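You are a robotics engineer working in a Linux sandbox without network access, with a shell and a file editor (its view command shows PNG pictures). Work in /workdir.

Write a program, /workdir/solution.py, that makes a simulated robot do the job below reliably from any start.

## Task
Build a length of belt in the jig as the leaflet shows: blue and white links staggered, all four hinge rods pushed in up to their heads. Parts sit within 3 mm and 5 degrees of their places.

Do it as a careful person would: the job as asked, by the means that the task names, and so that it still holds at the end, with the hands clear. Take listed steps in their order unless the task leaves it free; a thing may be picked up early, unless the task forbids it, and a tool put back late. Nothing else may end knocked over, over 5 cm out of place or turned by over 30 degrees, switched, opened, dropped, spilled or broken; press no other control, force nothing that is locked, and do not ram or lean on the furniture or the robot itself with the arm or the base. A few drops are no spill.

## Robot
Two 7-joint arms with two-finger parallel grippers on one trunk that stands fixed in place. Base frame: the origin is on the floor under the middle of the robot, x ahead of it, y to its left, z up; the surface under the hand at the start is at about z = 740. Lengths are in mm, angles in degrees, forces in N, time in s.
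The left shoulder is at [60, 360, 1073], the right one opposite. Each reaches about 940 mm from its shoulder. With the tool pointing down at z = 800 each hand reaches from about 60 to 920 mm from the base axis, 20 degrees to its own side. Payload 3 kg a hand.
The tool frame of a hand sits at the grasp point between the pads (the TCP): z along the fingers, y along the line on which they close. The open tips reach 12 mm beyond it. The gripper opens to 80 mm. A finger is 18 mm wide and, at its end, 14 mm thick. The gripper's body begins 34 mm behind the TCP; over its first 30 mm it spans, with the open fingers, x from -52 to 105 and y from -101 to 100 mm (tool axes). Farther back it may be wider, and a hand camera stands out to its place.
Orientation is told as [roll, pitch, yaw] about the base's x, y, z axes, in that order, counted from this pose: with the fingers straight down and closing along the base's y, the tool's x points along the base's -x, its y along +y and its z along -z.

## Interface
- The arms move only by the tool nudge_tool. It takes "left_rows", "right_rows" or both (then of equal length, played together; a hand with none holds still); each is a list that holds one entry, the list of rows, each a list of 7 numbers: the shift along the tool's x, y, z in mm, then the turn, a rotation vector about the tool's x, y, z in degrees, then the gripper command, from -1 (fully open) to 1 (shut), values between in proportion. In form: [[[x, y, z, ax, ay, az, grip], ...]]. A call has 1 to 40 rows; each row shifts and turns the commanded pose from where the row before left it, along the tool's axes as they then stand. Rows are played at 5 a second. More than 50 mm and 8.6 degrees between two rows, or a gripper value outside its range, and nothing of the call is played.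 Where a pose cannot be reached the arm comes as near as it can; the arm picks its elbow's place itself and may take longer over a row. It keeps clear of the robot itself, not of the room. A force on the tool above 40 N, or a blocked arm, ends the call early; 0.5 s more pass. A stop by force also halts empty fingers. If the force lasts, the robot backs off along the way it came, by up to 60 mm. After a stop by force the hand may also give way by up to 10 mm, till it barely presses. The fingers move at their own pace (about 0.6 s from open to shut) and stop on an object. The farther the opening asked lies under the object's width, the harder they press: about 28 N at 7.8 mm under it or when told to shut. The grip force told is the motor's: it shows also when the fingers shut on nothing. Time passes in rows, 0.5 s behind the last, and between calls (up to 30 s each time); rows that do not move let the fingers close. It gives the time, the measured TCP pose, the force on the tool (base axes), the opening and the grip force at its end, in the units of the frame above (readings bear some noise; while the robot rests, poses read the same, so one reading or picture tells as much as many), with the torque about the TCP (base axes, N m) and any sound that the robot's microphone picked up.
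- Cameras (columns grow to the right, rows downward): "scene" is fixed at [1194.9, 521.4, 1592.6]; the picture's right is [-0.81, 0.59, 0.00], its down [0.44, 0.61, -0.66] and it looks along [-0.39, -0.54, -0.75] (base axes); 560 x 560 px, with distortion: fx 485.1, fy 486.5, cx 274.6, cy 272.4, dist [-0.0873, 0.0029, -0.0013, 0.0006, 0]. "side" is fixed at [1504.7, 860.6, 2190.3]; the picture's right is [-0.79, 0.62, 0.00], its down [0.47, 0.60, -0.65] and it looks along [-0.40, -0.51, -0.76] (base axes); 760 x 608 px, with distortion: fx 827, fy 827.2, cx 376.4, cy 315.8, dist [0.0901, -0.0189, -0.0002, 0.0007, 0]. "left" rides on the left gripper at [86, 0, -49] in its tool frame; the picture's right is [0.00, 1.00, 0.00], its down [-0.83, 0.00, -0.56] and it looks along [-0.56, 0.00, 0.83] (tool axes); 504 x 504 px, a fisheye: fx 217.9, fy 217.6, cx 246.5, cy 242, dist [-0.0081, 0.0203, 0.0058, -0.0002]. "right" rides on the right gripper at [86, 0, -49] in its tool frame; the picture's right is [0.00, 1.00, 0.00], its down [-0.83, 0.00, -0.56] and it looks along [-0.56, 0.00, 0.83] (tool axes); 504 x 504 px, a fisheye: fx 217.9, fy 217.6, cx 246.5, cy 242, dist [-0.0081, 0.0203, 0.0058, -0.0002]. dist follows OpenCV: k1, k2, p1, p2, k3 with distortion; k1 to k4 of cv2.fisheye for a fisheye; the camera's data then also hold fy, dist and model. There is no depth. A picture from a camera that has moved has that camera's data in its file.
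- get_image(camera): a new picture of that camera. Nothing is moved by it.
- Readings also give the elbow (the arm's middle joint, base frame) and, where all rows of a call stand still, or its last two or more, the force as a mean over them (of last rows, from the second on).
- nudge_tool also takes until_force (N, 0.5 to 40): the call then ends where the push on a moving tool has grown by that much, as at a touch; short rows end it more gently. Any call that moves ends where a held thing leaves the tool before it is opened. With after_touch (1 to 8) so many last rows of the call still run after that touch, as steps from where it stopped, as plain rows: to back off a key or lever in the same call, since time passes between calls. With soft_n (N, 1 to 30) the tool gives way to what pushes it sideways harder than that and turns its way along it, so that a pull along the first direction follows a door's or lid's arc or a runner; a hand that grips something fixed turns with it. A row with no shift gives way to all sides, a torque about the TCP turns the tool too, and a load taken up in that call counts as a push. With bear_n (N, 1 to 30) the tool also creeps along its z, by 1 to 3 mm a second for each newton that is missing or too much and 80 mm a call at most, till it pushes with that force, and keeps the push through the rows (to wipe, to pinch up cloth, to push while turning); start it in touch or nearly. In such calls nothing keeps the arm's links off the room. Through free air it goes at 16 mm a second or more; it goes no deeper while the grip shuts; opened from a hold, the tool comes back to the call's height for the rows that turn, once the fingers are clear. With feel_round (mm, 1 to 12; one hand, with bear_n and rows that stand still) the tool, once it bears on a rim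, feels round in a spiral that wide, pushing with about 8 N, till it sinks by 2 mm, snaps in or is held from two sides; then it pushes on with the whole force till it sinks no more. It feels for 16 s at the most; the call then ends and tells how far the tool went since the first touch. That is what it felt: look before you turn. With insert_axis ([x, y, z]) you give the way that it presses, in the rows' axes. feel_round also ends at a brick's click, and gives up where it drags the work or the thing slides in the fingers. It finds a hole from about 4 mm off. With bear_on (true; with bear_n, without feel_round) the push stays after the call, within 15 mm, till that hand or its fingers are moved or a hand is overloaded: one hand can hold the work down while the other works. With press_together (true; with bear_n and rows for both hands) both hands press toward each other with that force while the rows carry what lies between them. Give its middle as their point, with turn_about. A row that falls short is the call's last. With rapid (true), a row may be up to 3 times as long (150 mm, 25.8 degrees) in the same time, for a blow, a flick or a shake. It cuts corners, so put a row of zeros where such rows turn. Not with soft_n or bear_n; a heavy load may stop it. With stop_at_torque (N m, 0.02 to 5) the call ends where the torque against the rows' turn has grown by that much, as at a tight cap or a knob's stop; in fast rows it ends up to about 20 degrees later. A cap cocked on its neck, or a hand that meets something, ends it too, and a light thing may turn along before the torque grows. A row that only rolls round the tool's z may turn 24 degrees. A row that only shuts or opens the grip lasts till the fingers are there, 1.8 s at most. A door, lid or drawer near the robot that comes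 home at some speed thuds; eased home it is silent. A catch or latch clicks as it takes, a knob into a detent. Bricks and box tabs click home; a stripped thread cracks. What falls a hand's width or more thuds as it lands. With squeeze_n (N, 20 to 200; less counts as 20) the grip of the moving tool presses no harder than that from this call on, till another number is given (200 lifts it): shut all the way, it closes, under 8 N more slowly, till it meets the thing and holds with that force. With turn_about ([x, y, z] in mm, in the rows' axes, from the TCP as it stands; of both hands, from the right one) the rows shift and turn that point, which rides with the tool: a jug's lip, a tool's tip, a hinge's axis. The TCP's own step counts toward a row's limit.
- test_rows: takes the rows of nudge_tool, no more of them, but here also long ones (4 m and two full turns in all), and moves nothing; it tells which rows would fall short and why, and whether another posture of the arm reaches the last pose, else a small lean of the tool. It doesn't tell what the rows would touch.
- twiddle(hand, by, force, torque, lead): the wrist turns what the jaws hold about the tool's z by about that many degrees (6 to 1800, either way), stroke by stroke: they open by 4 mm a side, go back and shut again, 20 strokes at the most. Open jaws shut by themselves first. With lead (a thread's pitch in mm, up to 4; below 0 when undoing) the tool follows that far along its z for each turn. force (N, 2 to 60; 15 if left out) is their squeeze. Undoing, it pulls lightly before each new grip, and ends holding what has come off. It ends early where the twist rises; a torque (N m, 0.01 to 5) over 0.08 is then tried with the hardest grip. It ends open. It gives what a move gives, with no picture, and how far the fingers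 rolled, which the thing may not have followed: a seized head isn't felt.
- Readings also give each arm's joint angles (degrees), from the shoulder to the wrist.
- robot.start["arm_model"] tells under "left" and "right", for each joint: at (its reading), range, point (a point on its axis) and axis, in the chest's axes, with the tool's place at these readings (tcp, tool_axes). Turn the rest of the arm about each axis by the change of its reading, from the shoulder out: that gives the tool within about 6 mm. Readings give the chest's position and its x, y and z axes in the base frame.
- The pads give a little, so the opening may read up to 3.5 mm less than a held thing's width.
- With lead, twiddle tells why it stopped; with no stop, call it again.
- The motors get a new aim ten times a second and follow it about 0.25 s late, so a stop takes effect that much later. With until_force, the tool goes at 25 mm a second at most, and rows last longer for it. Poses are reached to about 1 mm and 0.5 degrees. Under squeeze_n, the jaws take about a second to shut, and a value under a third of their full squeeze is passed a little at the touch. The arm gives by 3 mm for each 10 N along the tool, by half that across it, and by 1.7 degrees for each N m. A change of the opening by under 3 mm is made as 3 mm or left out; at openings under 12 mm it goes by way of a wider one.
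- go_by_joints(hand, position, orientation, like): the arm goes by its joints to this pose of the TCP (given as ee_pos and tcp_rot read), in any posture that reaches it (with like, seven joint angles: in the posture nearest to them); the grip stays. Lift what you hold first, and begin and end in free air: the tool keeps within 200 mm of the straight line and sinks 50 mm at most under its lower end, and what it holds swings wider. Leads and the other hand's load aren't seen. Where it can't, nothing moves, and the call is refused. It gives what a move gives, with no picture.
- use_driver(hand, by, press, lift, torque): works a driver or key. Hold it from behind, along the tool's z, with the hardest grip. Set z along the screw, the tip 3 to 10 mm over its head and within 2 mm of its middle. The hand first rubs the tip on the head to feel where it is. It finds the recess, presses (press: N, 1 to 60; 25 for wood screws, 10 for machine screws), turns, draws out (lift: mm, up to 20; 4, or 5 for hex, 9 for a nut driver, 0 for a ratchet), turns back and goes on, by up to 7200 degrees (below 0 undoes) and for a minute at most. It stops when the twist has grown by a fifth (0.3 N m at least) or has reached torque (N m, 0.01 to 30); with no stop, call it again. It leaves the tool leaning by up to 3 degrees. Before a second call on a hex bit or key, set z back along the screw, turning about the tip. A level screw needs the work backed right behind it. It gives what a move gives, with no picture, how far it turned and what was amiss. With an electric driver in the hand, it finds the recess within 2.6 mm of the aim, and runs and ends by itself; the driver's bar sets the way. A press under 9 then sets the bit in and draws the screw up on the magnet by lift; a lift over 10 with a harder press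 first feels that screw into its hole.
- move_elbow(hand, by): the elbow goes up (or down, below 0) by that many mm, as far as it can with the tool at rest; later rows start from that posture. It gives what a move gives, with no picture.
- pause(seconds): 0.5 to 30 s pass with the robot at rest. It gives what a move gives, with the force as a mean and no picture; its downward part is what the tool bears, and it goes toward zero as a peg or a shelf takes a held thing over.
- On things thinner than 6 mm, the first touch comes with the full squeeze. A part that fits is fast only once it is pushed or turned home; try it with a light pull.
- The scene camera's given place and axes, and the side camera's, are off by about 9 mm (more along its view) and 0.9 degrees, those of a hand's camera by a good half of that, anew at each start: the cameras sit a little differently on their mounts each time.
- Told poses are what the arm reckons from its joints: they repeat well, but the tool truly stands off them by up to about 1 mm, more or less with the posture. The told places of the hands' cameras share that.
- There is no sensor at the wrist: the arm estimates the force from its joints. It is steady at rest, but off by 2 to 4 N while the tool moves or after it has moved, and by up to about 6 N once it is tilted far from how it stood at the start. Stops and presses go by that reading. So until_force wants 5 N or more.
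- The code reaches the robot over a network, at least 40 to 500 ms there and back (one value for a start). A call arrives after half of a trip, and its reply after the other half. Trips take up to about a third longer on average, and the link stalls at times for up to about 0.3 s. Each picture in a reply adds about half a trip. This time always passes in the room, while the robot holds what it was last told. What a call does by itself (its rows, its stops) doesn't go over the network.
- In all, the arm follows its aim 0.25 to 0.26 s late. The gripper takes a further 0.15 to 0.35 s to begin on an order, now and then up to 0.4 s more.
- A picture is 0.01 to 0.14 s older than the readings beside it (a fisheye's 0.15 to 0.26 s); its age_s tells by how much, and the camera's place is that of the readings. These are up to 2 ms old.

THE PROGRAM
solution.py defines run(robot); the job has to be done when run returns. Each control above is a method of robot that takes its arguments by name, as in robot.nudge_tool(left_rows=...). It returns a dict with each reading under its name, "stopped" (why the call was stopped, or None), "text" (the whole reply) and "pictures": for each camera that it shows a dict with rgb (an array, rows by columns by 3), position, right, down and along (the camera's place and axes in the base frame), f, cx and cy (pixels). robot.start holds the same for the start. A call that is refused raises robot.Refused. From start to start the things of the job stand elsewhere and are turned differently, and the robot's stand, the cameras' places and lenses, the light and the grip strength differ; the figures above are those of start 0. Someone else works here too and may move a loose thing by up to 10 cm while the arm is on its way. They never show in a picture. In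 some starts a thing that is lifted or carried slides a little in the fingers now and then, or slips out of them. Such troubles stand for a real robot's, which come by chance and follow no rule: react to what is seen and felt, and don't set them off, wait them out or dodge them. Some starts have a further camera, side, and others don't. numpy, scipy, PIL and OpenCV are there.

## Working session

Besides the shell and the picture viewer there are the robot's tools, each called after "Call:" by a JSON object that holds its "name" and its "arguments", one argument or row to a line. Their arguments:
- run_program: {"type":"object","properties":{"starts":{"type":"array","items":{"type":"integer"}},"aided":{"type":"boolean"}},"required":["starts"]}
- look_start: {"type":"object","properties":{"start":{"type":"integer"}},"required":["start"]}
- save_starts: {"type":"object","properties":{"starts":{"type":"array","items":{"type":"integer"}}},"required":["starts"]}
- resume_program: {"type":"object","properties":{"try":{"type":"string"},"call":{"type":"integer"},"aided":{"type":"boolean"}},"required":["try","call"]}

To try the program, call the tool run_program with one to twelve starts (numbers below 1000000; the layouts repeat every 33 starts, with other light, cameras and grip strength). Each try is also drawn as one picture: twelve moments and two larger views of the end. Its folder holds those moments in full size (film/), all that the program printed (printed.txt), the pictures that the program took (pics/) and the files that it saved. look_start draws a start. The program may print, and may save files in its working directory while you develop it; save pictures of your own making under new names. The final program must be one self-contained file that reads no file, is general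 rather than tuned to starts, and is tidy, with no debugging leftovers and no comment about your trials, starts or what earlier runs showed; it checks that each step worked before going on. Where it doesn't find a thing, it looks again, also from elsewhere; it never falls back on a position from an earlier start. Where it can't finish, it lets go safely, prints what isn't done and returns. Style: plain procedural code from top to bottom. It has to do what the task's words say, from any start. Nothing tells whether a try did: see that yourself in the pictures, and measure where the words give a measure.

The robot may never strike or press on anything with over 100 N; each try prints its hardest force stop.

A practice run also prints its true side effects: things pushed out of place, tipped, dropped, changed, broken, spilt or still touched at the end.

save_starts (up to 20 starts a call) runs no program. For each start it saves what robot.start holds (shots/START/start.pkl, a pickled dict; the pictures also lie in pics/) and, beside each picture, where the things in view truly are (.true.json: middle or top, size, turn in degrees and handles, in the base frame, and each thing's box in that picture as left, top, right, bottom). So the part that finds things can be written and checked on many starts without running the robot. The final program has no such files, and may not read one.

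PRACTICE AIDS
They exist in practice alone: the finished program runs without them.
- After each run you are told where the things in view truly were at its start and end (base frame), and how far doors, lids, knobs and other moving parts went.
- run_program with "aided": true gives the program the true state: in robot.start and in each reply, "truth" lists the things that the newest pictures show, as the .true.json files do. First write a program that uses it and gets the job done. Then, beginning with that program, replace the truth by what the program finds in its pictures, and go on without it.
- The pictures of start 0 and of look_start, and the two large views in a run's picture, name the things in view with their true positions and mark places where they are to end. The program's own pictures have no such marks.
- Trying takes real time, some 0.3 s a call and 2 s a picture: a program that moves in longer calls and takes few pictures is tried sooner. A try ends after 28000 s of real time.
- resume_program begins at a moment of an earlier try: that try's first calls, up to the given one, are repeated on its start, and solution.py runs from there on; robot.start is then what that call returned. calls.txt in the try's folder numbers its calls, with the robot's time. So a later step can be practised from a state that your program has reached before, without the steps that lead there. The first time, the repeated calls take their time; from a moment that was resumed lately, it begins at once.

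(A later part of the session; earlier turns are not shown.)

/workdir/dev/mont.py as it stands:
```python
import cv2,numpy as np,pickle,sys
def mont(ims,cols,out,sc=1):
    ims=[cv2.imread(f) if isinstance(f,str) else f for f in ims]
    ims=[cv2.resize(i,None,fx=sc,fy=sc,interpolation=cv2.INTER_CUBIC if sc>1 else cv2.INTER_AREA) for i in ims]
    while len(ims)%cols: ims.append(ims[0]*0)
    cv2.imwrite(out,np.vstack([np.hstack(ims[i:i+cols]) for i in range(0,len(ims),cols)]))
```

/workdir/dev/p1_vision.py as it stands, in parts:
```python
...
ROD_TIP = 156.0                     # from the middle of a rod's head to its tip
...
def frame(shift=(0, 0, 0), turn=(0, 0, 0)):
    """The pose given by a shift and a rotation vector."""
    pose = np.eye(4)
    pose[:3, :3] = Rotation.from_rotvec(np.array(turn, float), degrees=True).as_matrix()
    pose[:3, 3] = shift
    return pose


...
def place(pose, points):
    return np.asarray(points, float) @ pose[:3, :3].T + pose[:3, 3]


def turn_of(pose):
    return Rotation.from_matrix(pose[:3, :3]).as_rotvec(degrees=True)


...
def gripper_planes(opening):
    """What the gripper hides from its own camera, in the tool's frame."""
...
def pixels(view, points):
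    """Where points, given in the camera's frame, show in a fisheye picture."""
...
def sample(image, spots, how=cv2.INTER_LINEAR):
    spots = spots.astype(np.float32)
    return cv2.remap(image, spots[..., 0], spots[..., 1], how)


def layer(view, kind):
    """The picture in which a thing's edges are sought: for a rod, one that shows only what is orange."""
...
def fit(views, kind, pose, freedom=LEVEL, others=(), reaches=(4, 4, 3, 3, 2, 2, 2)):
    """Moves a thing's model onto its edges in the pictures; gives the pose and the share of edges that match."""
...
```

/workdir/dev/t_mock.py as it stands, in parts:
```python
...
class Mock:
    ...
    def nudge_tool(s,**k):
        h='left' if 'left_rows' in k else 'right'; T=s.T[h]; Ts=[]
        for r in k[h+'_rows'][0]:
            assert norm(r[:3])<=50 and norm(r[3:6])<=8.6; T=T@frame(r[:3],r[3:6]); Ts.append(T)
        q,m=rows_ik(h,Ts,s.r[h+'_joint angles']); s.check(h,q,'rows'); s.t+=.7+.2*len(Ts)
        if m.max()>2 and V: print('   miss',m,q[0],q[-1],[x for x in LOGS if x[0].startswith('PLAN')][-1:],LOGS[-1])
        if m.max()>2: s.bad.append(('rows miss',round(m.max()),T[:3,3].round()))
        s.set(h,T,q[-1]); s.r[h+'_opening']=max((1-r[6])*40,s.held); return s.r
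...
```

```bash
cd /workdir/runs; grep -E "PLAN ROD|threading|tip|pushed|ROD GAP|in hand rod|STOP" 013_start116/log.txt | head -60 | cut -c1-200; echo; grep -E "threading" 013_start*/log.txt | grep -v "start116\|start124" | awk '{print $1,$(NF-4),$(NF-3),$(NF-2),$(NF-1),$NF}' | head -100
```

```text
506s c344 #49 l PLAN ROD -38 [668.8 296.3 758.9] 13.76 roll 0.00 [-0.0 -14.0 -0.0]
529s c360 #51 l in hand rod [0.5 -0.0 -0.3] [-0.0 -0.1 -0.0] 0.80 0.80
529s c360 #51 l tip [18.9 0.0 5.3]
538s c368 #52 l in hand rod [-0.0 -0.0 0.0] [-0.0 -0.1 -0.1] 0.80 0.80
538s c368 #52 l tip [-1.5 0.8 -0.5]
552s c379 #52 l threading (0, 0) 134.00 134.23 [2.0, 0.4, -0.5]
561s c380 #52 l STOP stopped in row 38 (left hand): the force on the tool changed by as muc [699.8 -13.5 784.1] [698.2 -25.9 781.8] [2.2, 2.5, -0.9]
561s c380 #52 l threading (0, 0) 20.44 33.16 [2.2, 2.5, -0.9]
568s c385 #52 l STOP stopped in row 9 (left hand): the force on the tool changed by as much [698.1 -15.0 781.6] [698.2 -25.9 781.8] [1.5, 0.7, -2.1]
568s c385 #52 l threading (0, 0) 20.44 31.36 [1.5, 0.7, -2.1]
574s c388 #52 l threading (-1, 0) 20.44 20.68 [2.2, 1.4, -1.0]
587s c395 #52 l STOP stopped in row 16 (left hand): the force on the tool changed by as muc [699.0 -17.8 784.2] [698.3 -35.4 785.7] [0.2, 1.9, -1.5]
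587s c395 #52 l pushed 11.70 [0.2, 1.9, -1.5]
590s c398 #53 l ROD GAP -38 [13.9 -1.0 -0.2] 0.85
599s c403 #53 l STOP stopped in row 14 (left hand): the force on the tool changed by as muc [699.3 -18.1 784.5] [698.3 -35.4 785.7] [0.5, 2.9, -1.4]
599s c403 #53 l pushed 11.39 [0.5, 2.9, -1.4]
602s c406 #54 l ROD GAP -38 [13.8 -0.5 -0.1] 0.85
610s c411 #54 l STOP stopped in row 15 (left hand): the force on the tool changed by as muc [698.8 -18.0 784.2] [698.3 -35.4 785.7] [-0.2, 2.6, -2.0]
610s c411 #54 l pushed 11.49 [-0.2, 2.6, -2.0]
614s c414 #55 l ROD GAP -38 [13.5 -0.5 -0.3] 0.84
623s c419 #55 l STOP stopped in row 16 (left hand): the force on the tool changed by as muc [699.3 -18.0 784.7] [698.3 -35.4 785.7] [0.0, 5.3, 0.2]
623s c419 #55 l pushed 11.48 [0.0, 5.3, 0.2]
626s c422 #56 l ROD GAP -38 [13.7 -0.2 -0.2] 0.84
635s c427 #56 l STOP stopped in row 17 (left hand): the force on the tool changed by as muc [701.3 -18.0 784.3] [698.3 -35.4 785.7] [0.0, 2.7, 0.4]
635s c427 #56 l pushed 11.73 [0.0, 2.7, 0.4]
638s c430 #57 l ROD GAP -38 [13.8 -1.4 -0.2] 0.78

013_start102/log.txt:516s 134.00 134.78 [-0.9, -0.8, -0.1]
013_start102/log.txt:525s 20.79 22.31 [0.4, 0.8, -1.4]
013_start102/log.txt:577s 134.00 134.80 [-1.9, 1.2, -2.1]
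013_start102/log.txt:585s 20.52 22.09 [0.3, 1.4, -1.3]
013_start102/log.txt:641s 134.00 134.62 [-2.2, 1.6, -0.8]
013_start102/log.txt:650s 21.83 24.01 [0.9, 2.8, -0.6]
013_start102/log.txt:700s 134.00 144.32 [-1.6, 1.8, -2.4]
013_start102/log.txt:706s 134.00 145.12 [-0.1, 2.7, -3.0]
013_start102/log.txt:717s 134.00 134.36 [0.7, 3.2, -1.0]
013_start102/log.txt:726s 19.45 20.74 [0.9, 3.7, -2.5]
013_start104/log.txt:532s 134.00 134.93 [1.1, -1.6, 1.9]
013_start104/log.txt:541s 15.04 16.42 [1.2, -2.7, 4.4]
013_start104/log.txt:741s 134.00 134.41 [-0.4, -1.9, 2.7]
013_start104/log.txt:751s 12.60 15.09 [0.9, -0.7, 1.3]
013_start104/log.txt:941s 134.00 135.31 [1.3, -1.3, 0.4]
013_start104/log.txt:949s 20.56 21.55 [1.6, -1.3, 0.5]
013_start104/log.txt:998s 134.00 134.68 [1.1, -1.9, 0.7]
013_start104/log.txt:1007s 20.98 21.69 [1.4, -2.2, 2.6]
013_start106/log.txt:655s 134.00 134.94 [-1.7, 0.3, 1.0]
013_start106/log.txt:664s 20.41 20.87 [-1.9, 0.7, 1.1]
013_start106/log.txt:710s 134.00 134.21 [-1.4, -0.1, 0.6]
013_start106/log.txt:718s 20.11 20.83 [-1.1, 0.5, 0.3]
013_start106/log.txt:773s 134.00 135.03 [-0.9, 1.7, 0.1]
013_start106/log.txt:782s 20.66 21.21 [-1.7, 2.2, -0.1]
013_start106/log.txt:850s 134.00 135.10 [-1.9, 2.1, 1.6]
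013_start106/log.txt:860s 15.31 16.05 [-2.3, 5.7, 5.9]
013_start110/log.txt:496s 134.00 134.24 [0.6, 0.5, -0.1]
013_start110/log.txt:505s 20.01 21.71 [-1.7, 1.1, -1.7]
013_start110/log.txt:553s 134.00 134.38 [0.3, -0.6, -1.0]
013_start110/log.txt:561s 21.43 22.88 [-0.2, -0.8, -0.8]
013_start110/log.txt:625s 134.00 134.80 [0.3, 0.6, 0.0]
013_start110/log.txt:633s 21.01 22.20 [-2.1, 0.6, -0.4]
013_start110/log.txt:689s 134.00 134.87 [0.8, -0.9, -2.5]
013_start110/log.txt:698s 20.12 21.75 [0.4, 0.1, -0.5]
013_start113/log.txt:469s 134.00 134.56 [1.8, -3.4, -0.3]
013_start113/log.txt:477s 20.87 22.56 [1.5, -2.5, -2.0]
013_start113/log.txt:523s 134.00 135.10 [1.4, -2.3, -2.0]
013_start113/log.txt:532s 20.03 21.33 [0.8, -2.9, -0.8]
013_start113/log.txt:574s 134.00 134.57 [1.4, -2.8, -0.3]
013_start113/log.txt:582s 20.26 21.36 [1.1, -2.5, -3.0]
013_start113/log.txt:637s 134.00 135.01 [1.4, -2.2, 0.7]
013_start113/log.txt:645s 20.96 22.47 [1.5, -2.6, -0.4]
013_start119/log.txt:822s 134.00 135.26 [-0.5, -0.8, 2.1]
013_start119/log.txt:831s 20.61 23.08 [-0.1, -0.5, -0.7]
013_start119/log.txt:886s 134.00 134.77 [-0.2, -0.4, 0.7]
013_start119/log.txt:895s 19.81 21.79 [-1.6, -0.1, 0.1]
013_start119/log.txt:955s 134.00 144.77 [0.8, 0.3, 0.1]
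013_start119/log.txt:964s 134.00 135.05 [0.5, 0.2, -0.3]
013_start119/log.txt:973s 19.79 22.62 [-1.0, 0.4, 0.3]
013_start119/log.txt:1025s 134.00 134.37 [0.5, -0.5, 0.0]
013_start119/log.txt:1034s 19.37 20.98 [-0.5, 0.3, -0.3]
013_start122/log.txt:599s 134.00 135.05 [0.4, -1.5, 1.2]
013_start122/log.txt:607s 20.45 20.69 [1.6, -1.3, -2.2]
013_start122/log.txt:665s 134.00 134.50 [1.8, -1.4, 1.4]
013_start122/log.txt:674s 19.93 21.84 [1.3, -2.5, 1.4]
013_start122/log.txt:734s 134.00 134.52 [0.8, -1.9, -0.3]
013_start122/log.txt:743s 20.52 21.88 [0.8, -1.2, -0.6]
013_start122/log.txt:810s 134.00 134.70 [1.8, -1.3, -0.9]
013_start122/log.txt:819s 19.91 21.86 [1.0, -2.3, 0.1]
013_start126/log.txt:468s 134.00 134.75 [0.4, -1.3, -1.3]
013_start126/log.txt:477s 20.34 22.04 [3.2, -0.2, -1.6]
013_start126/log.txt:530s 134.00 135.58 [3.5, -0.8, -1.3]
013_start126/log.txt:538s 20.11 22.99 [2.9, -1.1, -1.4]
013_start126/log.txt:588s 134.00 134.59 [0.9, -1.8, -0.4]
013_start126/log.txt:596s 21.30 22.18 [3.2, -0.3, -0.1]
013_start126/log.txt:641s 134.00 134.46 [3.4, -2.0, -0.8]
013_start126/log.txt:649s 19.92 22.06 [2.9, -3.0, -3.0]
013_start99/log.txt:597s 134.00 134.75 [-0.1, -0.2, -0.3]
013_start99/log.txt:605s 20.23 21.82 [-0.2, -0.9, -1.3]
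013_start99/log.txt:655s 134.00 134.72 [1.3, -0.8, 0.6]
013_start99/log.txt:664s 19.13 20.17 [0.6, 0.3, 0.9]
013_start99/log.txt:707s 134.00 134.63 [0.1, 0.2, 1.3]
013_start99/log.txt:715s 20.50 21.79 [0.6, -1.3, 1.0]
013_start99/log.txt:764s 134.00 134.75 [0.4, 0.1, 0.7]
013_start99/log.txt:772s 20.65 22.16 [-0.4, -1.7, 0.7]
```

```bash
cd /workdir; sed -n 176,183p runs/013_start112/calls.txt | cut -c1-260; cat > solution.py <<'EOF'
import numpy as np
def show(tag, r):
    for t in r.get("truth", []):
        s = str(t)
        if "blue" in s or "white" in s:
            m = t.get("middle") or t.get("top")
            if m and abs(m[0]-680) < 110 and abs(m[1]+50) < 110: print(tag, {k: t[k] for k in t if k not in ("box","size")})
def run(robot):
    r = robot.get_image(camera="left"); print(r["left_ee_pos"], r["left_tcp_rot"], r["left_opening"]); show("held", r)
    r = robot.nudge_tool(left_rows=[[[0,0,0,0,0,0,1-18/40]]*4])
    r = robot.get_image(camera="left"); print(r["left_ee_pos"], r["left_tcp_rot"], r["left_opening"]); show("open", r)
    for k in range(3):
        r = robot.nudge_tool(left_rows=[[[0,0,-7.5,0,0,0,1-18/40]]*2])
        r = robot.get_image(camera="left"); print(r["left_ee_pos"], r["left_tcp_rot"], r["left_opening"]); show("up", r)
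EOF
```

```text
176 265.2 s nudge_tool
177 266.2 s nudge_tool
178 269.1 s nudge_tool
179 270.7 s nudge_tool
180 272.5 s nudge_tool
181 272.6 s get_image
182 274.5 s nudge_tool
183 275.7 s go_by_joints
```

Call:
{"name": "resume_program", "arguments": {
  "try": "013_start112",
  "call": 178,
  "aided": true
}}

```text
start 112: the program crashed; ended at 269 s after 1 calls; force stops 0; side effects: belt link long is still touched; picture: runs/014_start112/film.png
truly, at the start (base frame, mm): long belt link middle [688.0, 415.0, 754.0], turned -156.0 degrees; short belt link middle [516.0, 284.0, 754.0], turned -65.0 degrees; long belt link middle [705.0, 153.0, 754.0], turned 25.0 degrees; short belt link middle [586.0, 167.0, 754.0], turned 10.0 degrees; long belt link middle [522.0, -40.0, 754.0], turned -180.0 degrees; short belt link middle [702.0, 259.0, 754.0], turned 123.0 degrees; long belt link middle [430.0, -286.0, 754.0], turned -13.0 degrees; short belt link middle [757.0, -200.0, 754.0], turned 83.0 degrees; hinge rod middle [631.0, -338.0, 759.0], turned -99.0 degrees; hinge rod middle [665.0, -344.0, 759.0], turned -99.0 degrees; hinge rod middle [698.0, -349.0, 759.0], turned -99.0 degrees; hinge rod middle [732.0, -354.0, 759.0], turned -99.0 degrees; rod rest middle [683.0, -340.0, 750.0], turned -99.0 degrees
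truly, at the end (base frame, mm): long belt link middle [671.0, -45.0, 784.0], turned 90.0 degrees; short belt link middle [516.0, 284.0, 754.0], turned -65.0 degrees; long belt link middle [705.0, 153.0, 754.0], turned 25.0 degrees; short belt link middle [671.0, 30.0, 784.0], turned -90.0 degrees; long belt link middle [633.0, 5.0, 784.0], turned -90.0 degrees; short belt link middle [633.0, -71.0, 784.0], turned 90.0 degrees; long belt link middle [430.0, -286.0, 754.0], turned -13.0 degrees; short belt link middle [757.0, -200.0, 754.0], turned 83.0 degrees; hinge rod middle [631.0, -338.0, 759.0], turned -99.0 degrees; hinge rod middle [665.0, -344.0, 759.0], turned -99.0 degrees; hinge rod middle [698.0, -349.0, 759.0], turned -99.0 degrees; hinge rod middle [732.0, -354.0, 759.0], turned -99.0 degrees; rod rest middle [683.0, -340.0, 750.0], turned -99.0 degrees; belt leaflet middle [987.0, -46.0, 873.0], turned -96.0 degrees
Traceback (most recent call last):
  File "solution.py", line 9, in run
    r = robot.get_image(camera="left"); print(r["left_ee_pos"], r["left_tcp_rot"], r["left_opening"]); show("held", r)
                                              ~^^^^^^^^^^^^^^^
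KeyError: 'left_ee_pos'
```

```bash
cd /workdir; cat > solution.py <<'EOF'
import numpy as np
def show(robot, tag, r):
    print(r["left_ee_pos"], r["left_tcp_rot"], r["left_opening"], r["left_wrist_force"])
    r = robot.get_image(camera="left")
    for t in r.get("truth", []):
        m = t.get("middle") or t.get("top")
        if m and abs(m[0]-671) < 15 and abs(m[1]+45) < 25: print(tag, {k: t[k] for k in t if k not in ("box","size")})
def run(robot):
    show(robot, "held", robot.start)
    show(robot, "open", robot.nudge_tool(left_rows=[[[0,0,0,0,0,0,1-18/40]]*4]))
    show(robot, "up", robot.nudge_tool(left_rows=[[[0,0,-7.5,0,0,0,1-18/40]]*6]))
EOF
```

```text
(no output)
```

Call:
{"name": "resume_program", "arguments": {
  "try": "013_start112",
  "call": 178,
  "aided": true
}}

```text
start 112: the program ran to its end; ended at 273 s after 5 calls; force stops 0; side effects: none; picture: runs/015_start112/film.png
truly, at the start (base frame, mm): long belt link middle [688.0, 415.0, 754.0], turned -156.0 degrees; short belt link middle [516.0, 284.0, 754.0], turned -65.0 degrees; long belt link middle [705.0, 153.0, 754.0], turned 25.0 degrees; short belt link middle [586.0, 167.0, 754.0], turned 10.0 degrees; long belt link middle [522.0, -40.0, 754.0], turned -180.0 degrees; short belt link middle [702.0, 259.0, 754.0], turned 123.0 degrees; long belt link middle [430.0, -286.0, 754.0], turned -13.0 degrees; short belt link middle [757.0, -200.0, 754.0], turned 83.0 degrees; hinge rod middle [631.0, -338.0, 759.0], turned -99.0 degrees; hinge rod middle [665.0, -344.0, 759.0], turned -99.0 degrees; hinge rod middle [698.0, -349.0, 759.0], turned -99.0 degrees; hinge rod middle [732.0, -354.0, 759.0], turned -99.0 degrees; rod rest middle [683.0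, -340.0, 750.0], turned -99.0 degrees
truly, at the end (base frame, mm): long belt link middle [672.0, -45.0, 784.0], turned 90.0 degrees; short belt link middle [516.0, 284.0, 754.0], turned -65.0 degrees; long belt link middle [705.0, 153.0, 754.0], turned 25.0 degrees; short belt link middle [671.0, 30.0, 784.0], turned -90.0 degrees; long belt link middle [633.0, 5.0, 784.0], turned -90.0 degrees; short belt link middle [633.0, -71.0, 784.0], turned 90.0 degrees; long belt link middle [430.0, -286.0, 754.0], turned -13.0 degrees; short belt link middle [757.0, -200.0, 754.0], turned 83.0 degrees; hinge rod middle [631.0, -338.0, 759.0], turned -99.0 degrees; hinge rod middle [665.0, -344.0, 759.0], turned -99.0 degrees; hinge rod middle [698.0, -349.0, 759.0], turned -99.0 degrees; hinge rod middle [732.0, -354.0, 759.0], turned -99.0 degrees; belt leaflet middle [987.0, -46.0, 873.0], turned -96.0 degrees; rod rest middle [683.0, -340.0, 750.0], turned -99.0 degrees
[671.1, -45.5, 798.1] [0.5, -0.3, -90.0] 5.3 [0.0, 1.7, 3.4]
[671.2, -45.6, 797.1] [0.5, -0.3, -90.0] 18.2 [1.1, 2.3, -0.6]
[670.6, -45.0, 842.5] [0.5, -0.3, -90.0] 18.2 [1.2, 1.5, -0.9]
```

```bash
cd /workdir/dev; cat show.py | head -50; cat rodset.py; cat rodview.py; cat build.py
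```

```text
from off import *
def load(run):
    K=pickle.load(open(glob.glob(f'/workdir/runs/{run}*/views.pkl')[0],'rb'))
    for v in K: v['image']=v['rgb'].astype(np.float32); v['fields']={}
    return K
def crop(img,v,sc,c=None,r=130):
    if c is None: return img
    u=pixels(v,place(inv(v['eye']),c)); x,y=(503-u[0])*sc,(503-u[1])*sc
    x=int(np.clip(x,r*sc,(504-r)*sc)); y=int(np.clip(y,r*sc,(504-r)*sc))
    return img[y-r*sc:y+r*sc,x-r*sc:x+r*sc]
if __name__=='__main__':
    K=load(sys.argv[1]); mode=sys.argv[2]; ims=[]
    for n in map(int,sys.argv[3:]):
        v=K[n-1]
        if mode=='raw': im=draw(v,[],1)
        elif mode=='full': im=draw(v,v['marks'],1)
        else: im=crop(draw(v,v['marks'] if mode=='zoom' else [],2),v,2,v['marks'][0][1][:3,3] if v['marks'] else v['tool'][:3,3])
        im=im.copy(); cv2.putText(im,str(n),(5,20),0,.7,(0,0,255),2); ims.append(im)
    mont(ims,min(3,len(ims)),'/workdir/v/s.png')
from show import *
import re
exec(open("p2_arm.py").read())
D=[]
for f in sorted(glob.glob('/workdir/runs/01[23]*/log.txt')):
    run=f.split('/')[-2]; K=None; first=False
    for l in open(f):
        if 'PLAN ROD' in l:
            lean=-float(re.findall(r'\[(.*?)\]',l)[1].split()[1]); g=np.array(list(map(float,re.findall(r'\[(.*?)\]',l)[1].split()))); z=float(re.findall(r'\[(.*?)\]',l)[0].split()[2]); first=True
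        if 'in hand rod' in l:
            if K is None: K=pickle.load(open(f.replace('log.txt','views.pkl'),'rb'))
            n=int(re.search(r'#(\d+)',l).group(1)); v=K[n-1]
            grip=inv(HALF_TURN)@frame(turn=g)@inv(DOWN); grip[:3,3]=(1,0,4 if z>755 else 8.5)
            D.append(dict(run=run,n=n,view=v,grip=grip,first=first,line=l.split('in hand rod')[1].strip())); first=False
pickle.dump(D,open('rodset.pkl','wb')); print(len(D))
for d in D:
    v=list(map(float,re.findall(r'-?\d+\.\d+',d['line'])))
    if abs(v[4])>1 or abs(v[0])>2.5: print(d['run'],d['n'],d['first'],d['line'])
from off import *
D=pickle.load(open('rodset.pkl','rb'))
for d in D: d['view']['image']=d['view']['rgb'].astype(np.float32); d['view']['fields']={}
def strip(d,marks=(),sc=5):
    v=d['view']; pose=v['tool']@inv(d['grip']); c=pixels(v,place(inv(v['eye'])@pose,(0,0,0))); x,y=int(round(c[0])),int(round(c[1]))
    im=cv2.resize(v['rgb'][y-18:y+72,x-14:x+14],None,fx=sc,fy=sc,interpolation=cv2.INTER_CUBIC)
    for p,col in [(pose,(0,255,0))]+[(m,(255,0,0)) for m in marks]:
        for q in ((-ROD_TIP,0,0),(7.7,0,-6)):
            u=(pixels(v,place(inv(v['eye'])@p,q))-(x-14,y-18)+.5)*sc
            s=1 if col[0] else -1
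            cv2.line(im,(int(u[0])+s*14,int(u[1])),(int(u[0])+s*40,int(u[1])),col,1)
    im=im[::-1,::-1,::-1].copy(); cv2.putText(im,f"{d['run'][9:]}:{d['n']}",(2,14),0,.5,(0,255,255),1); return im
if __name__=='__main__':
    E=[d for d in D if d['first']][int(sys.argv[1])::int(sys.argv[2])][:24]
    mont([strip(d) for d in E],12,'/workdir/v/s.png')
import sys
final=len(sys.argv)>1 and sys.argv[1]=='final'
s=''.join(open(f'/workdir/dev/{p}.py').read() for p in ['p1_vision','p2_arm','p3_robot','p4_task'])
if final: s=''.join(l for l in s.splitlines(True) if not l.rstrip().endswith('#DBG'))
else: s+=open('/workdir/dev/p9_debug.py').read()
compile(s,'solution.py','exec'); open('/workdir/solution.py','w').write(s); print(len(s.splitlines()),'lines')
```

```bash
cd /workdir/runs; grep -E "PLAN ROD|threading|tip|pushed|ROD GAP|in hand rod|STOP|settled" 013_start124/log.txt | awk '/PLAN ROD/{f=1} f' | head -30 | cut -c1-200; echo; grep -h -E "LOST|NOTE" 01[0-3]_start*/log.txt | grep -v "leant\|blocked" | cut -c1-170 | head -30
```

```text
558s c321 #47 l PLAN ROD -38 [730.1 341.8 758.9] 14.81 roll 0.00 [-0.0 -14.0 -0.0]
576s c331 #48 l settled 0 [0.0 0.7 -0.1] [-0.1 0.2 0.3] aim [0.0 -0.0 0.0]
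585s c337 #49 l in hand rod [-0.9 -0.1 -0.4] [-0.0 -0.2 0.1] 0.81 0.81
585s c337 #49 l tip [17.4 -0.3 4.8]
595s c344 #49 l settled 4 [-0.5 -0.2 0.2] [-0.1 0.3 -0.0] aim [-0.2 -0.4 -0.1]
595s c345 #50 l in hand rod [1.1 -0.1 0.5] [-0.0 -0.2 -0.1] 0.80 0.82
595s c345 #50 l tip [0.2 0.6 0.5]
600s c348 #50 l settled 2 [0.1 -0.3 0.1] [-0.2 -0.1 -0.1] aim [0.5 0.0 0.4]
602s c349 #50 l settled 0 [0.2 -0.3 0.2] [-0.2 -0.1 -0.1] aim [0.0 0.0 0.0]
605s c350 #50 l threading (0, 0) 134.00 134.67 [2.5, 2.3, 0.6]
614s c351 #50 l STOP stopped in row 38 (left hand): the force on the tool changed by as muc [698.2 138.3 783.2] [697.3 124.9 781.0] [2.1, 3.1, -1.1]
614s c351 #50 l threading (0, 0) 20.17 33.76 [2.1, 3.1, -1.1]
624s c358 #50 l settled 4 [-0.3 -0.2 0.4] [0.0 -0.1 -0.0] aim [0.2 0.7 0.3]
627s c359 #50 l STOP stopped in row 9 (left hand): the force on the tool changed by as much [697.8 136.7 781.1] [697.3 124.9 781.0] [1.8, 0.1, -1.0]
627s c359 #50 l threading (0, 0) 20.17 31.96 [1.8, 0.1, -1.0]
630s c361 #50 l settled 0 [-0.1 -0.2 0.2] [-0.1 0.1 -0.4] aim [0.0 0.0 0.0]
633s c362 #50 l STOP stopped in row 8 (left hand): the force on the tool changed by as much [697.3 138.6 780.4] [697.3 124.9 781.0] [1.6, 2.9, -1.5]
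633s c362 #50 l threading (-1, 0) 20.17 33.93 [1.6, 2.9, -1.5]
638s c365 #50 l settled 1 [0.0 -0.2 -0.0] [0.0 0.1 0.1] aim [0.5 0.4 -0.5]
641s c366 #50 l threading (1, 0) 20.17 20.53 [2.6, 2.0, -0.3]
651s c372 #50 l settled 0 [-0.0 0.2 -0.1] [0.0 -0.0 0.2] aim [0.0 0.0 0.0]
655s c373 #50 l STOP stopped in row 15 (left hand): the force on the tool changed by as muc [698.1 133.4 784.9] [697.8 115.4 785.7] [2.1, 2.1, 0.6]
655s c373 #50 l pushed 12.00 [2.1, 2.1, 0.6]
658s c376 #51 l ROD GAP -38 [14.1 -0.1 0.1] 0.78
665s c380 #51 l settled 0 [0.1 -0.2 -0.1] [0.3 0.1 -0.1] aim [0.0 0.0 -0.0]
668s c381 #51 l STOP stopped in row 14 (left hand): the force on the tool changed by as muc [698.5 133.1 785.0] [697.8 115.4 785.7] [1.7, 2.9, -0.7]
668s c381 #51 l pushed 11.71 [1.7, 2.9, -0.7]
672s c384 #52 l ROD GAP -38 [13.9 -0.1 -0.0] 0.82
679s c388 #52 l settled 0 [-0.0 -0.1 0.3] [-0.0 -0.0 -0.1] aim [-0.0 0.0 0.0]
682s c389 #52 l STOP stopped in row 15 (left hand): the force on the tool changed by as muc [698.8 133.2 785.0] [697.8 115.4 785.7] [0.9, 0.8, 0.2]

399s call 210 NOTE stopped in row 8 (right hand): the held thing left the tool; the commanded pose is now the measured one
399s c210 #42 r LOST white [827.5 -373.7 779.1] [-394.0 -117.1 9.1]
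228s call 102 NOTE stopped in row 9 (left hand): the held thing left the tool; the commanded pose is now the measured one
228s c102 #22 l LOST white [612.3 263.7 777.4] [-333.7 -127.8 7.4]
111s call 60 NOTE stopped in row 3 (left hand): the held thing left the tool; the commanded pose is now the measured one
112s c61 #11 l LOST blue [439.4 -3.6 772.9] [33.2 -200.7 2.9]
304s call 185 NOTE stopped (left hand): the held thing left the tool; the commanded pose is now the measured one
306s c186 #27 l LOST blue [650.1 107.6 790.1] [137.7 10.6 20.1]
829s call 638 NOTE stopped (left hand): the held thing left the tool; the commanded pose is now the measured one
831s c639 #115 l LOST blue [490.1 -240.8 783.2] [221.2 -199.2 13.2]
978s call 738 NOTE stopped (left hand): the held thing left the tool; the commanded pose is now the measured one
979s c739 #131 l LOST blue [581.2 -145.2 799.8] [125.3 -108.4 29.8]
2959s call 2376 NOTE stopped in row 3 (right hand): the held thing left the tool; the commanded pose is now the measured one
2961s c2377 #333 r LOST blue [522.1 -131.2 772.7] [111.4 -167.6 2.7]
4307s call 3506 NOTE stopped (right hand): the held thing left the tool; the commanded pose is now the measured one
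4309s c3507 #467 r LOST blue [605.2 -188.2 785.5] [168.2 -84.2 15.5]
160s call 81 NOTE stopped in row 3 (right hand): the held thing left the tool; the commanded pose is now the measured one
162s c82 #13 r LOST blue [603.3 -273.4 775.6] [-143.3 56.9 5.6]
```

```bash
cd /workdir; cat > solution.py <<'EOF'
import numpy as np
def run(robot):
    for cam in ("left", "scene", "right"):
        r = robot.get_image(camera=cam)
    print(robot.start["left_ee_pos"], robot.start["left_tcp_rot"])
    for t in robot.get_image(camera="scene")["truth"]:
        print({k: t[k] for k in t if k not in ("box","size")})
EOF
grep -E "calibrated|SEAT" runs/013_start116/log.txt | cut -c1-200 | tail -12;  grep -E "calibrated|SEAT" runs/013_start124/log.txt | cut -c1-200 | tail -9
```

```text
382s c251 #36 r SEAT 4 [-0.1 0.1 -0.4] [-0.9 -0.0 0.0] 0.79
422s c281 #40 r SEAT 5 [-0.0 -0.2 0.8] [-0.3 0.2 0.4] 0.80
459s c309 #44 r SEAT 6 [0.6 -0.0 0.6] [-0.2 -0.1 0.1] 0.79
501s c340 #48 r SEAT 7 [0.5 0.1 -0.2] [-1.0 0.0 -0.1] 0.74
506s c344 #49 r SEAT 0 [-0.1 0.7 1.8] [-1.4 1.1 -0.8] 0.73
506s c344 #49 r SEAT 1 [-0.3 1.3 1.5] [-0.7 -0.3 -0.4] 0.71
506s c344 #49 r SEAT 2 [-0.2 0.4 1.5] [-1.1 0.2 0.2] 0.76
506s c344 #49 r SEAT 3 [-1.0 0.8 1.4] [-0.2 0.2 -0.1] 0.68
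506s c344 #49 r SEAT 4 [-0.5 0.4 0.8] [0.4 0.8 -0.1] 0.72
506s c344 #49 r SEAT 5 [-0.1 0.1 1.1] [-0.7 -0.0 -0.0] 0.84
506s c344 #49 r SEAT 6 [0.3 -0.5 1.8] [-0.8 0.7 0.2] 0.76
506s c344 #49 r SEAT 7 [0.7 0.4 -0.0] [1.9 -0.0 -0.3] 0.64
552s c317 #46 r SEAT 7 [-0.7 -0.6 0.1] [-0.2 0.0 0.1] 0.88
558s c321 #47 r SEAT 0 [-1.0 0.6 0.7] [-0.4 0.6 -0.4] 0.82
558s c321 #47 r SEAT 1 [-1.3 -0.1 0.5] [-0.6 -0.1 -0.7] 0.79
558s c321 #47 r SEAT 2 [-0.0 -0.1 0.6] [-0.7 0.1 0.1] 0.91
558s c321 #47 r SEAT 3 [0.1 -0.3 -0.1] [-0.3 0.1 0.2] 0.80
558s c321 #47 r SEAT 4 [-0.4 -1.0 -0.1] [-1.8 0.2 0.0] 0.76
558s c321 #47 r SEAT 5 [0.6 -0.5 0.0] [-0.3 -0.1 0.1] 0.82
558s c321 #47 r SEAT 6 [-0.1 -0.2 0.5] [0.2 0.6 0.3] 0.86
558s c321 #47 r SEAT 7 [-0.4 -0.8 -0.3] [-1.0 0.0 0.2] 0.79
```

Call:
{"name": "resume_program", "arguments": {
  "try": "013_start116",
  "call": 380,
  "aided": true
}}

```text
start 116: the program ran to its end; ended at 562 s after 4 calls; force stops 0; side effects: belt rod is still touched; picture: runs/016_start116/film.png
truly, at the start (base frame, mm): long belt link middle [860.0, -88.0, 754.0], turned -99.0 degrees; short belt link middle [759.0, -481.0, 754.0], turned -151.0 degrees; long belt link middle [899.0, -267.0, 754.0], turned -71.0 degrees; short belt link middle [622.0, -446.0, 754.0], turned -151.0 degrees; long belt link middle [683.0, -328.0, 754.0], turned 53.0 degrees; short belt link middle [555.0, -525.0, 754.0], turned -2.0 degrees; long belt link middle [764.0, 42.0, 754.0], turned -48.0 degrees; short belt link middle [566.0, 140.0, 754.0], turned -96.0 degrees; hinge rod middle [753.0, 202.0, 759.0], turned 78.0 degrees; hinge rod middle [719.0, 210.0, 759.0], turned 78.0 degrees; hinge rod middle [686.0, 217.0, 759.0], turned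 78.0 degrees; hinge rod middle [653.0, 224.0, 759.0], turned 78.0 degrees; belt leaflet middle [397.0, -198.0, 873.0], turned 92.0 degrees; rod rest middle [701.0, 207.0, 750.0], turned 78.0 degrees
truly, at the end (base frame, mm): long belt link middle [719.0, -156.0, 788.0], turned -90.0 degrees; short belt link middle [641.0, -80.0, 784.0], turned -91.0 degrees; long belt link middle [603.0, -104.0, 784.0], turned 90.0 degrees; short belt link middle [603.0, -179.0, 784.0], turned -90.0 degrees; long belt link middle [641.0, -155.0, 784.0], turned 90.0 degrees; short belt link middle [718.0, -81.0, 787.0], turned 90.0 degrees; long belt link middle [679.0, -106.0, 788.0], turned -91.0 degrees; short belt link middle [679.0, -182.0, 788.0], turned -90.0 degrees; hinge rod middle [753.0, 202.0, 759.0], turned 78.0 degrees; hinge rod middle [719.0, 210.0, 759.0], turned 78.0 degrees; hinge rod middle [686.0, 217.0, 759.0], turned 78.0 degrees; hinge rod middle [699.0, -88.0, 782.0], turned 90.0 degrees; rod rest middle [701.0, 207.0, 750.0], turned 78.0 degrees; belt leaflet middle [397.0, -198.0, 873.0], turned 92.0 degrees
[699.7, -13.5, 784.3] [0.1, -14.3, -89.9]
{'name': 'long belt link', 'centre': [719.0, -156.0, 788.0], 'yaw': -90.0, 'tilt': 10, 'foot_top_z': [769.0, 807.0]}
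{'name': 'short belt link', 'centre': [641.0, -80.0, 784.0], 'yaw': -91.0, 'tilt': 0, 'foot_top_z': [770.0, 798.0]}
{'name': 'long belt link', 'centre': [603.0, -104.0, 784.0], 'yaw': 90.0, 'tilt': 0, 'foot_top_z': [770.0, 798.0]}
{'name': 'short belt link', 'centre': [603.0, -179.0, 784.0], 'yaw': -90.0, 'tilt': 0, 'foot_top_z': [770.0, 798.0]}
{'name': 'long belt link', 'centre': [641.0, -155.0, 784.0], 'yaw': 90.0, 'tilt': 0, 'foot_top_z': [770.0, 798.0]}
{'name': 'short belt link', 'centre': [718.0, -81.0, 787.0], 'yaw': 90.0, 'tilt': 6, 'foot_top_z': [769.0, 804.0]}
{'name': 'long belt link', 'centre': [679.0, -106.0, 788.0], 'yaw': -91.0, 'tilt': 5, 'foot_top_z': [770.0, 806.0]}
{'name': 'short belt link', 'centre': [679.0, -182.0, 788.0], 'yaw': -90.0, 'tilt': 9, 'foot_top_z': [770.0, 806.0]}
{'name': 'hinge rod', 'centre': [753.0, 202.0, 759.0], 'yaw': 78.0, 'tilt': 0, 'foot_top_z': [753.0, 765.0]}
{'name': 'hinge rod', 'centre': [719.0, 210.0, 759.0], 'yaw': 78.0, 'tilt': 0, 'foot_top_z': [753.0, 765.0]}
{'name': 'hinge rod', 'centre': [686.0, 217.0, 759.0], 'yaw': 78.0, 'tilt': 0, 'foot_top_z': [753.0, 765.0]}
{'name': 'hinge rod', 'centre': [699.0, -88.0, 782.0], 'yaw': 90.0, 'tilt': 2, 'foot_top_z': [773.0, 791.0]}
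{'name': 'rod rest', 'centre': [701.0, 207.0, 750.0], 'yaw': 78.0, 'tilt': 0, 'foot_top_z': [740.0, 760.0]}
{'name': 'belt leaflet', 'centre': [397.0, -198.0, 873.0], 'yaw': 92.0, 'tilt': 0, 'foot_top_z': [740.0, 1005.0]}
```

```bash
cd /workdir/dev; python3 build.py; cat off.py; cat > t_prof.py <<'EOF'
from rodview import *
import matplotlib; 
EOF
python3 -c "import matplotlib" 2>&1 | tail -1; python3 rodview.py 0 2
```

```text
1542 lines
import sys,pickle,json,glob,time
from p1_vision import *
from mont import mont
def toolpose(r,h):
    M=np.eye(4); M[:3,:3]=Rotation.from_euler('xyz',r[h+'_tcp_rot'],degrees=True).as_matrix()@np.diag([-1.,1,-1]); M[:3,3]=r[h+'_ee_pos']; return M
def mkview(p,r,h):
    E=np.eye(4); E[:3,:3]=Rotation.from_matrix(np.array([p['right'],p['down'],p['along']]).T).as_matrix(); E[:3,3]=p['position']
    return dict(p,image=p['rgb'].astype(np.float32),eye=E,tool=toolpose(r,h),gripper=gripper_planes(r[h+'_opening']),fields={},hand=h)
def startviews(s):
    d=pickle.load(open(f'/workdir/shots/{s}/start.pkl','rb')); return [mkview(d['pictures'][h],d,h) for h in HANDS]
def truth(s):
    th={}
    for f in glob.glob(f'/workdir/shots/{s}/pics/*.true.json'):
        for t in json.load(open(f))['things']: th[(t['name'],tuple(t['centre']))]=t
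    return list(th.values())
def draw(view,things,sc=2,others=()):
    img=cv2.resize(np.clip(view['image'],0,255).astype(np.uint8),None,fx=sc,fy=sc,interpolation=cv2.INTER_CUBIC)
    for kind,pose in things:
        i=visible_edges(view,kind,pose,others); uv=(pixels(view,place(inv(view['eye'])@pose,SHAPES[kind]['points'][i]))+.5)*sc-.5
        for u in uv: cv2.circle(img,(int(round(u[0]*16)),int(round(u[1]*16))),12,(255,0,0),-1,cv2.LINE_AA,4)
    return img[::-1,::-1,::-1].copy()
ModuleNotFoundError: No module named 'matplotlib'
```

View /workdir/v/s.png

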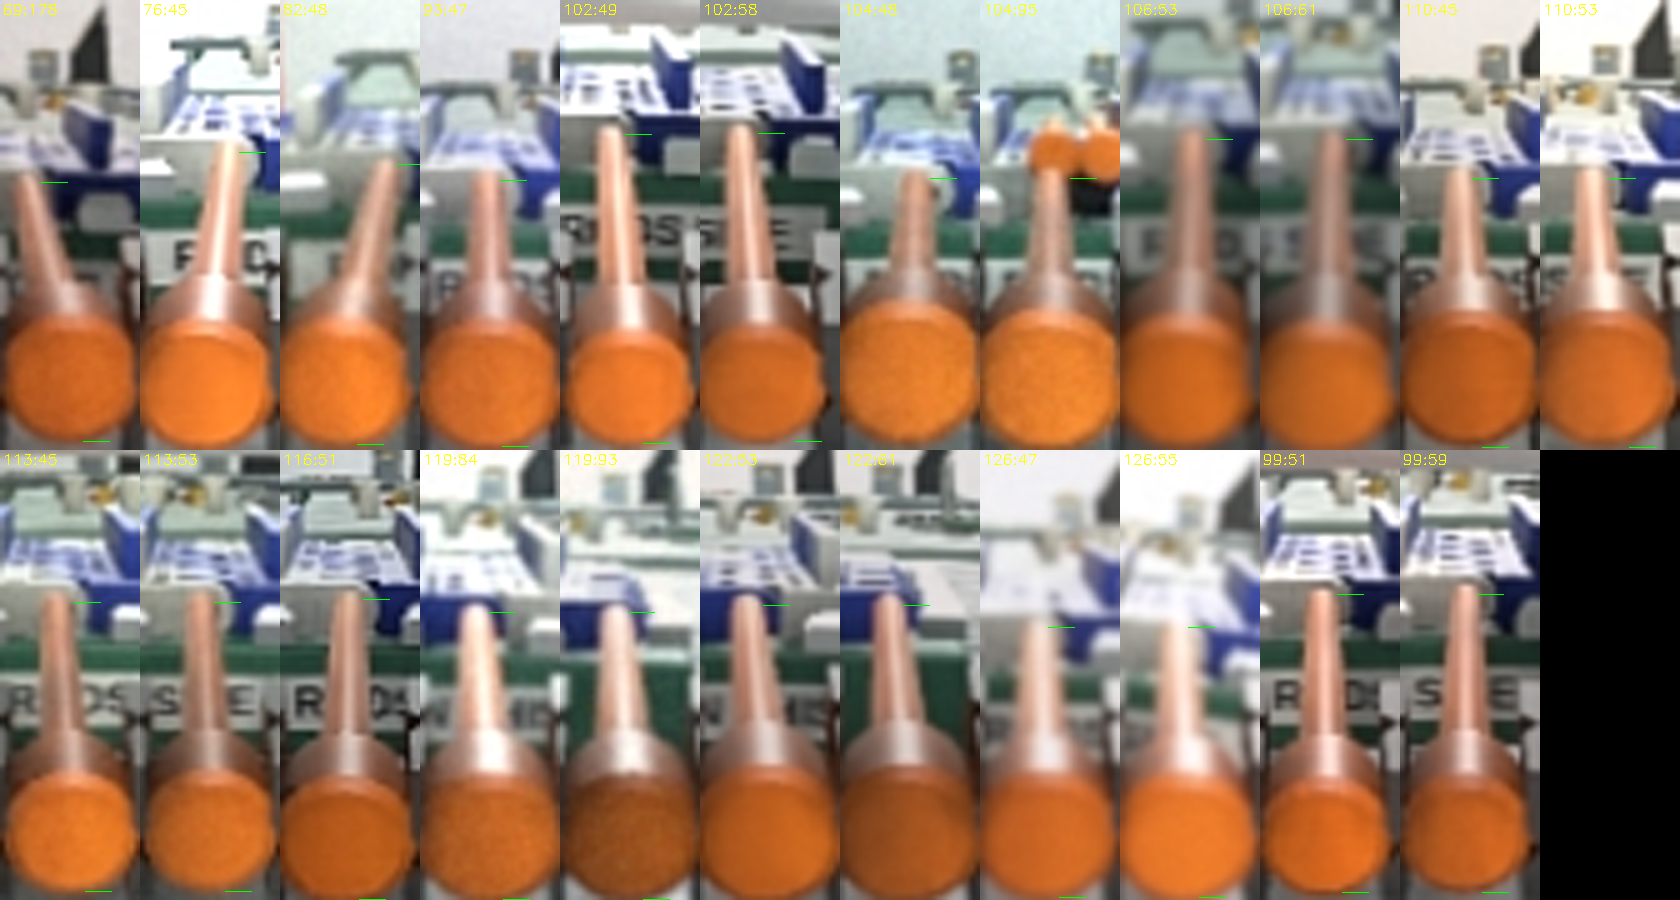

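```bash
cd /workdir/dev; cat > t_prof.py <<'EOF'
from rodview import *
def tip_rise(view, pose):
    angles = np.arange(-15, 15, 0.1)
    strip = np.array([place(pose @ frame(turn=(0, a, 0)), [(-150, y, 3) for y in range(-2, 3)]) for a in angles])
    orange = sample(layer(view, "rod"), pixels(view, place(inv(view["eye"]), strip))).mean((1, 2))
    level=np.median(orange[:100])
    c=np.cumsum(np.minimum(orange / level, 1) - 0.5)
    k=c.argmax()
    return angles[k], level, orange[max(k-20,0):k].mean()/level, orange[k:k+20].mean()/level
R=[]
for d in D:
    v=dict(d['view'],gripper=gripper_planes(18)); pose=v['tool']@inv(d['grip'])
    p,q=fit([v],'rod',pose,(3,1,2,.01,.01,.7))
    e=inv(pose)@p
    a0=tip_rise(v,pose); a=tip_rise(v,p)
    tip=place(e@frame(turn=(0,a[0],0)),(-ROD_TIP,0,0))
    R.append([*e[:3,3],turn_of(e)[2],a0[0],a[0],tip[2]])
    if d['first']: print(d['run'][9:],d['n'],np.round(e[:3,3],1),round(turn_of(e)[2],1),round(q,2),'prior-rise %.1f'%a0[0],np.round(a,2),'tipz %.1f'%tip[2])
R=np.array(R); print(np.round(np.median(R,0),2),np.round(R.std(0),2))
EOF
python3 t_prof.py
```

```text
69 178 [ 0.3 -0.1  0. ] -0.0 0.67 prior-rise -0.2 [-0.2  37.38  1.03  0.23] tipz -0.5
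73 51 [ 0.2 -0.2  0.7] -0.4 0.62 prior-rise -0.1 [-0.3  45.85  0.79  0.3 ] tipz -0.1
76 45 [ 0.2 -0.2  0.2] -0.4 0.74 prior-rise -0.2 [-0.2  49.51  0.67  0.27] tipz -0.4
81 45 [ 0.5 -0.1 -0.2] 0.3 0.69 prior-rise -0.2 [-0.   51.93  0.85  0.27] tipz -0.2
82 48 [ 0.7  0.  -0.1] -0.2 0.59 prior-rise -0.5 [-0.3  40.28  1.09  0.22] tipz -0.9
85 53 [-0.7 -0.1 -0.1] -0.2 0.72 prior-rise 0.4 [ 0.3  44.55  1.1   0.18] tipz 0.7
93 47 [ 1.1  0.  -0. ] -0.2 0.65 prior-rise -0.1 [-0.   55.27  0.91  0.19] tipz -0.0
96 49 [-0.3 -0.  -0.7] -0.2 0.7 prior-rise -0.4 [-0.1  48.33  0.91  0.24] tipz -1.0
102 49 [-0.1 -0.1 -0.4] -0.1 0.86 prior-rise -0.6 [-0.4  58.49  0.77  0.22] tipz -1.5
102 54 [ 1.6 -0.5  0.7] -0.0 0.72 prior-rise 0.1 [-0.   53.08  0.82  0.26] tipz 0.7
102 58 [ 0.6 -0.9  0.4] -0.0 0.77 prior-rise -0.0 [-0.2  49.48  0.94  0.25] tipz -0.1
102 62 [-0.8 -1.  -0.4] -0.2 0.89 prior-rise 14.9 [14.9   3.21  0.94  0.81] tipz 39.7
104 48 [-3.1 -0.1 -0.5] 0.0 0.57 prior-rise -0.1 [-0.   59.36  0.92  0.2 ] tipz -0.5
104 72 [-1.4 -0.1 -0.2] 0.1 0.57 prior-rise 3.2 [ 3.2  65.25  1.34  0.12] tipz 8.5
104 95 [ 0.4 -0.1  0.2] 0.2 0.56 prior-rise 4.1 [ 4.   55.21  1.38  0.12] tipz 11.0
104 100 [ 1.3 -0.1 -0.5] 0.3 0.68 prior-rise -0.4 [-0.1  52.13  1.02  0.18] tipz -0.7
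106 53 [-0.5 -0.   0.2] -0.2 0.7 prior-rise 0.1 [-0.   45.29  0.99  0.17] tipz 0.2
106 57 [ 0.  -0.1 -0.3] -0.1 0.71 prior-rise -0.2 [-0.   45.7   1.03  0.13] tipz -0.3
106 61 [-0.2 -0.2 -0.3] -0.0 0.66 prior-rise -0.1 [-0.   40.18  0.97  0.23] tipz -0.3
106 65 [ 0.7 -0.3  0.4] -0.2 0.28 prior-rise -4.2 [-4.3  44.05  1.14  0.1 ] tipz -11.3
110 45 [ 0.3 -0.   0.3] -0.2 0.66 prior-rise -0.1 [-0.2  50.79  0.83  0.25] tipz -0.3
110 49 [1.7 0.  0.7] -0.3 0.62 prior-rise 0.3 [ 0.2  51.25  0.85  0.28] tipz 1.2
110 53 [ 1.1 -0.4  0.6] 0.1 0.67 prior-rise -0.0 [-0.1  50.42  0.82  0.28] tipz 0.3
110 57 [ 0.3 -0.5  0.1] 0.1 0.67 prior-rise -0.3 [-0.2  46.33  0.84  0.24] tipz -0.5
113 45 [ 0.8 -0.1  0.1] 0.3 0.78 prior-rise -0.0 [ 0.1  46.82  1.05  0.17] tipz 0.4
113 49 [-0.1 -0.1  0.2] 0.2 0.77 prior-rise -0.1 [-0.1  45.27  1.1   0.18] tipz -0.1
113 53 [-0.3 -0.  -0.1] -0.1 0.8 prior-rise 0.2 [ 0.2  46.64  1.07  0.18] tipz 0.4
113 57 [-0. -0. -0.] -0.1 0.81 prior-rise -0.1 [-0.1  45.43  1.1   0.13] tipz -0.3
116 51 [ 0.1 -0.  -0.5] -0.0 0.79 prior-rise -0.3 [-0.1  47.9   0.93  0.22] tipz -0.7
119 80 [-0.3 -0.1 -0.4] -0.0 0.63 prior-rise -0.5 [-0.4  48.34  0.75  0.33] tipz -1.5
119 84 [-0.4 -0.  -0.4] -0.1 0.7 prior-rise -0.4 [-0.3  43.33  0.78  0.28] tipz -1.2
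119 88 [-0.4 -0.1  0.3] -0.1 0.57 prior-rise -0.0 [-0.2  47.24  0.78  0.39] tipz -0.3
119 93 [-1.3 -0.  -0.5] -0.1 0.6 prior-rise -0.4 [-0.2  45.4   0.79  0.3 ] tipz -1.1
122 49 [-0.5 -0.   0.1] 0.0 0.7 prior-rise -0.1 [-0.1  52.01  0.86  0.25] tipz -0.2
122 53 [-0.1 -0.  -0.1] 0.2 0.68 prior-rise -0.4 [-0.3  50.44  0.85  0.23] tipz -0.9
122 57 [ 0.  -0.2 -0.3] -0.2 0.72 prior-rise -0.3 [-0.2  46.76  0.91  0.3 ] tipz -0.8
122 61 [-0.2 -0.1 -0.1] 0.0 0.7 prior-rise -0.2 [-0.1  48.79  0.92  0.19] tipz -0.4
124 49 [-2.  -0.  -0.9] 0.1 0.77 prior-rise -0.3 [-0.   36.49  1.08  0.2 ] tipz -0.9
126 47 [ 0.3 -0.2 -0.2] -0.1 0.5 prior-rise -0.9 [-0.7  37.31  0.72  0.25] tipz -2.2
126 51 [-0.3 -0.2  0.3] 0.5 0.47 prior-rise -0.9 [-0.9  38.98  0.66  0.25] tipz -2.2
126 55 [ 1.  -0.2 -0.1] -0.1 0.52 prior-rise -1.0 [-0.9  40.02  0.63  0.24] tipz -2.6
126 59 [ 0.  -0.1  0.3] 0.2 0.5 prior-rise -1.2 [-1.1  45.35  0.62  0.27] tipz -2.7
99 51 [-0.5 -0.3 -0.4] -0.0 0.78 prior-rise -0.5 [-0.3  59.    0.87  0.19] tipz -1.3
99 55 [-1.6 -0.4 -0.5] 0.1 0.82 prior-rise -0.4 [-0.3  53.96  0.9   0.18] tipz -1.3
99 59 [-0.1 -0.4  0. ] -0.4 0.8 prior-rise -0.1 [-0.1  56.39  0.83  0.2 ] tipz -0.3
99 63 [ 0.4 -0.4 -0.2] -0.5 0.8 prior-rise -0.3 [-0.2  57.03  0.87  0.17] tipz -0.7
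[ 0.   -0.13 -0.04 -0.08 -0.1  -0.1  -0.33] [0.89 0.23 0.38 0.2  3.33 3.31 8.92]
```

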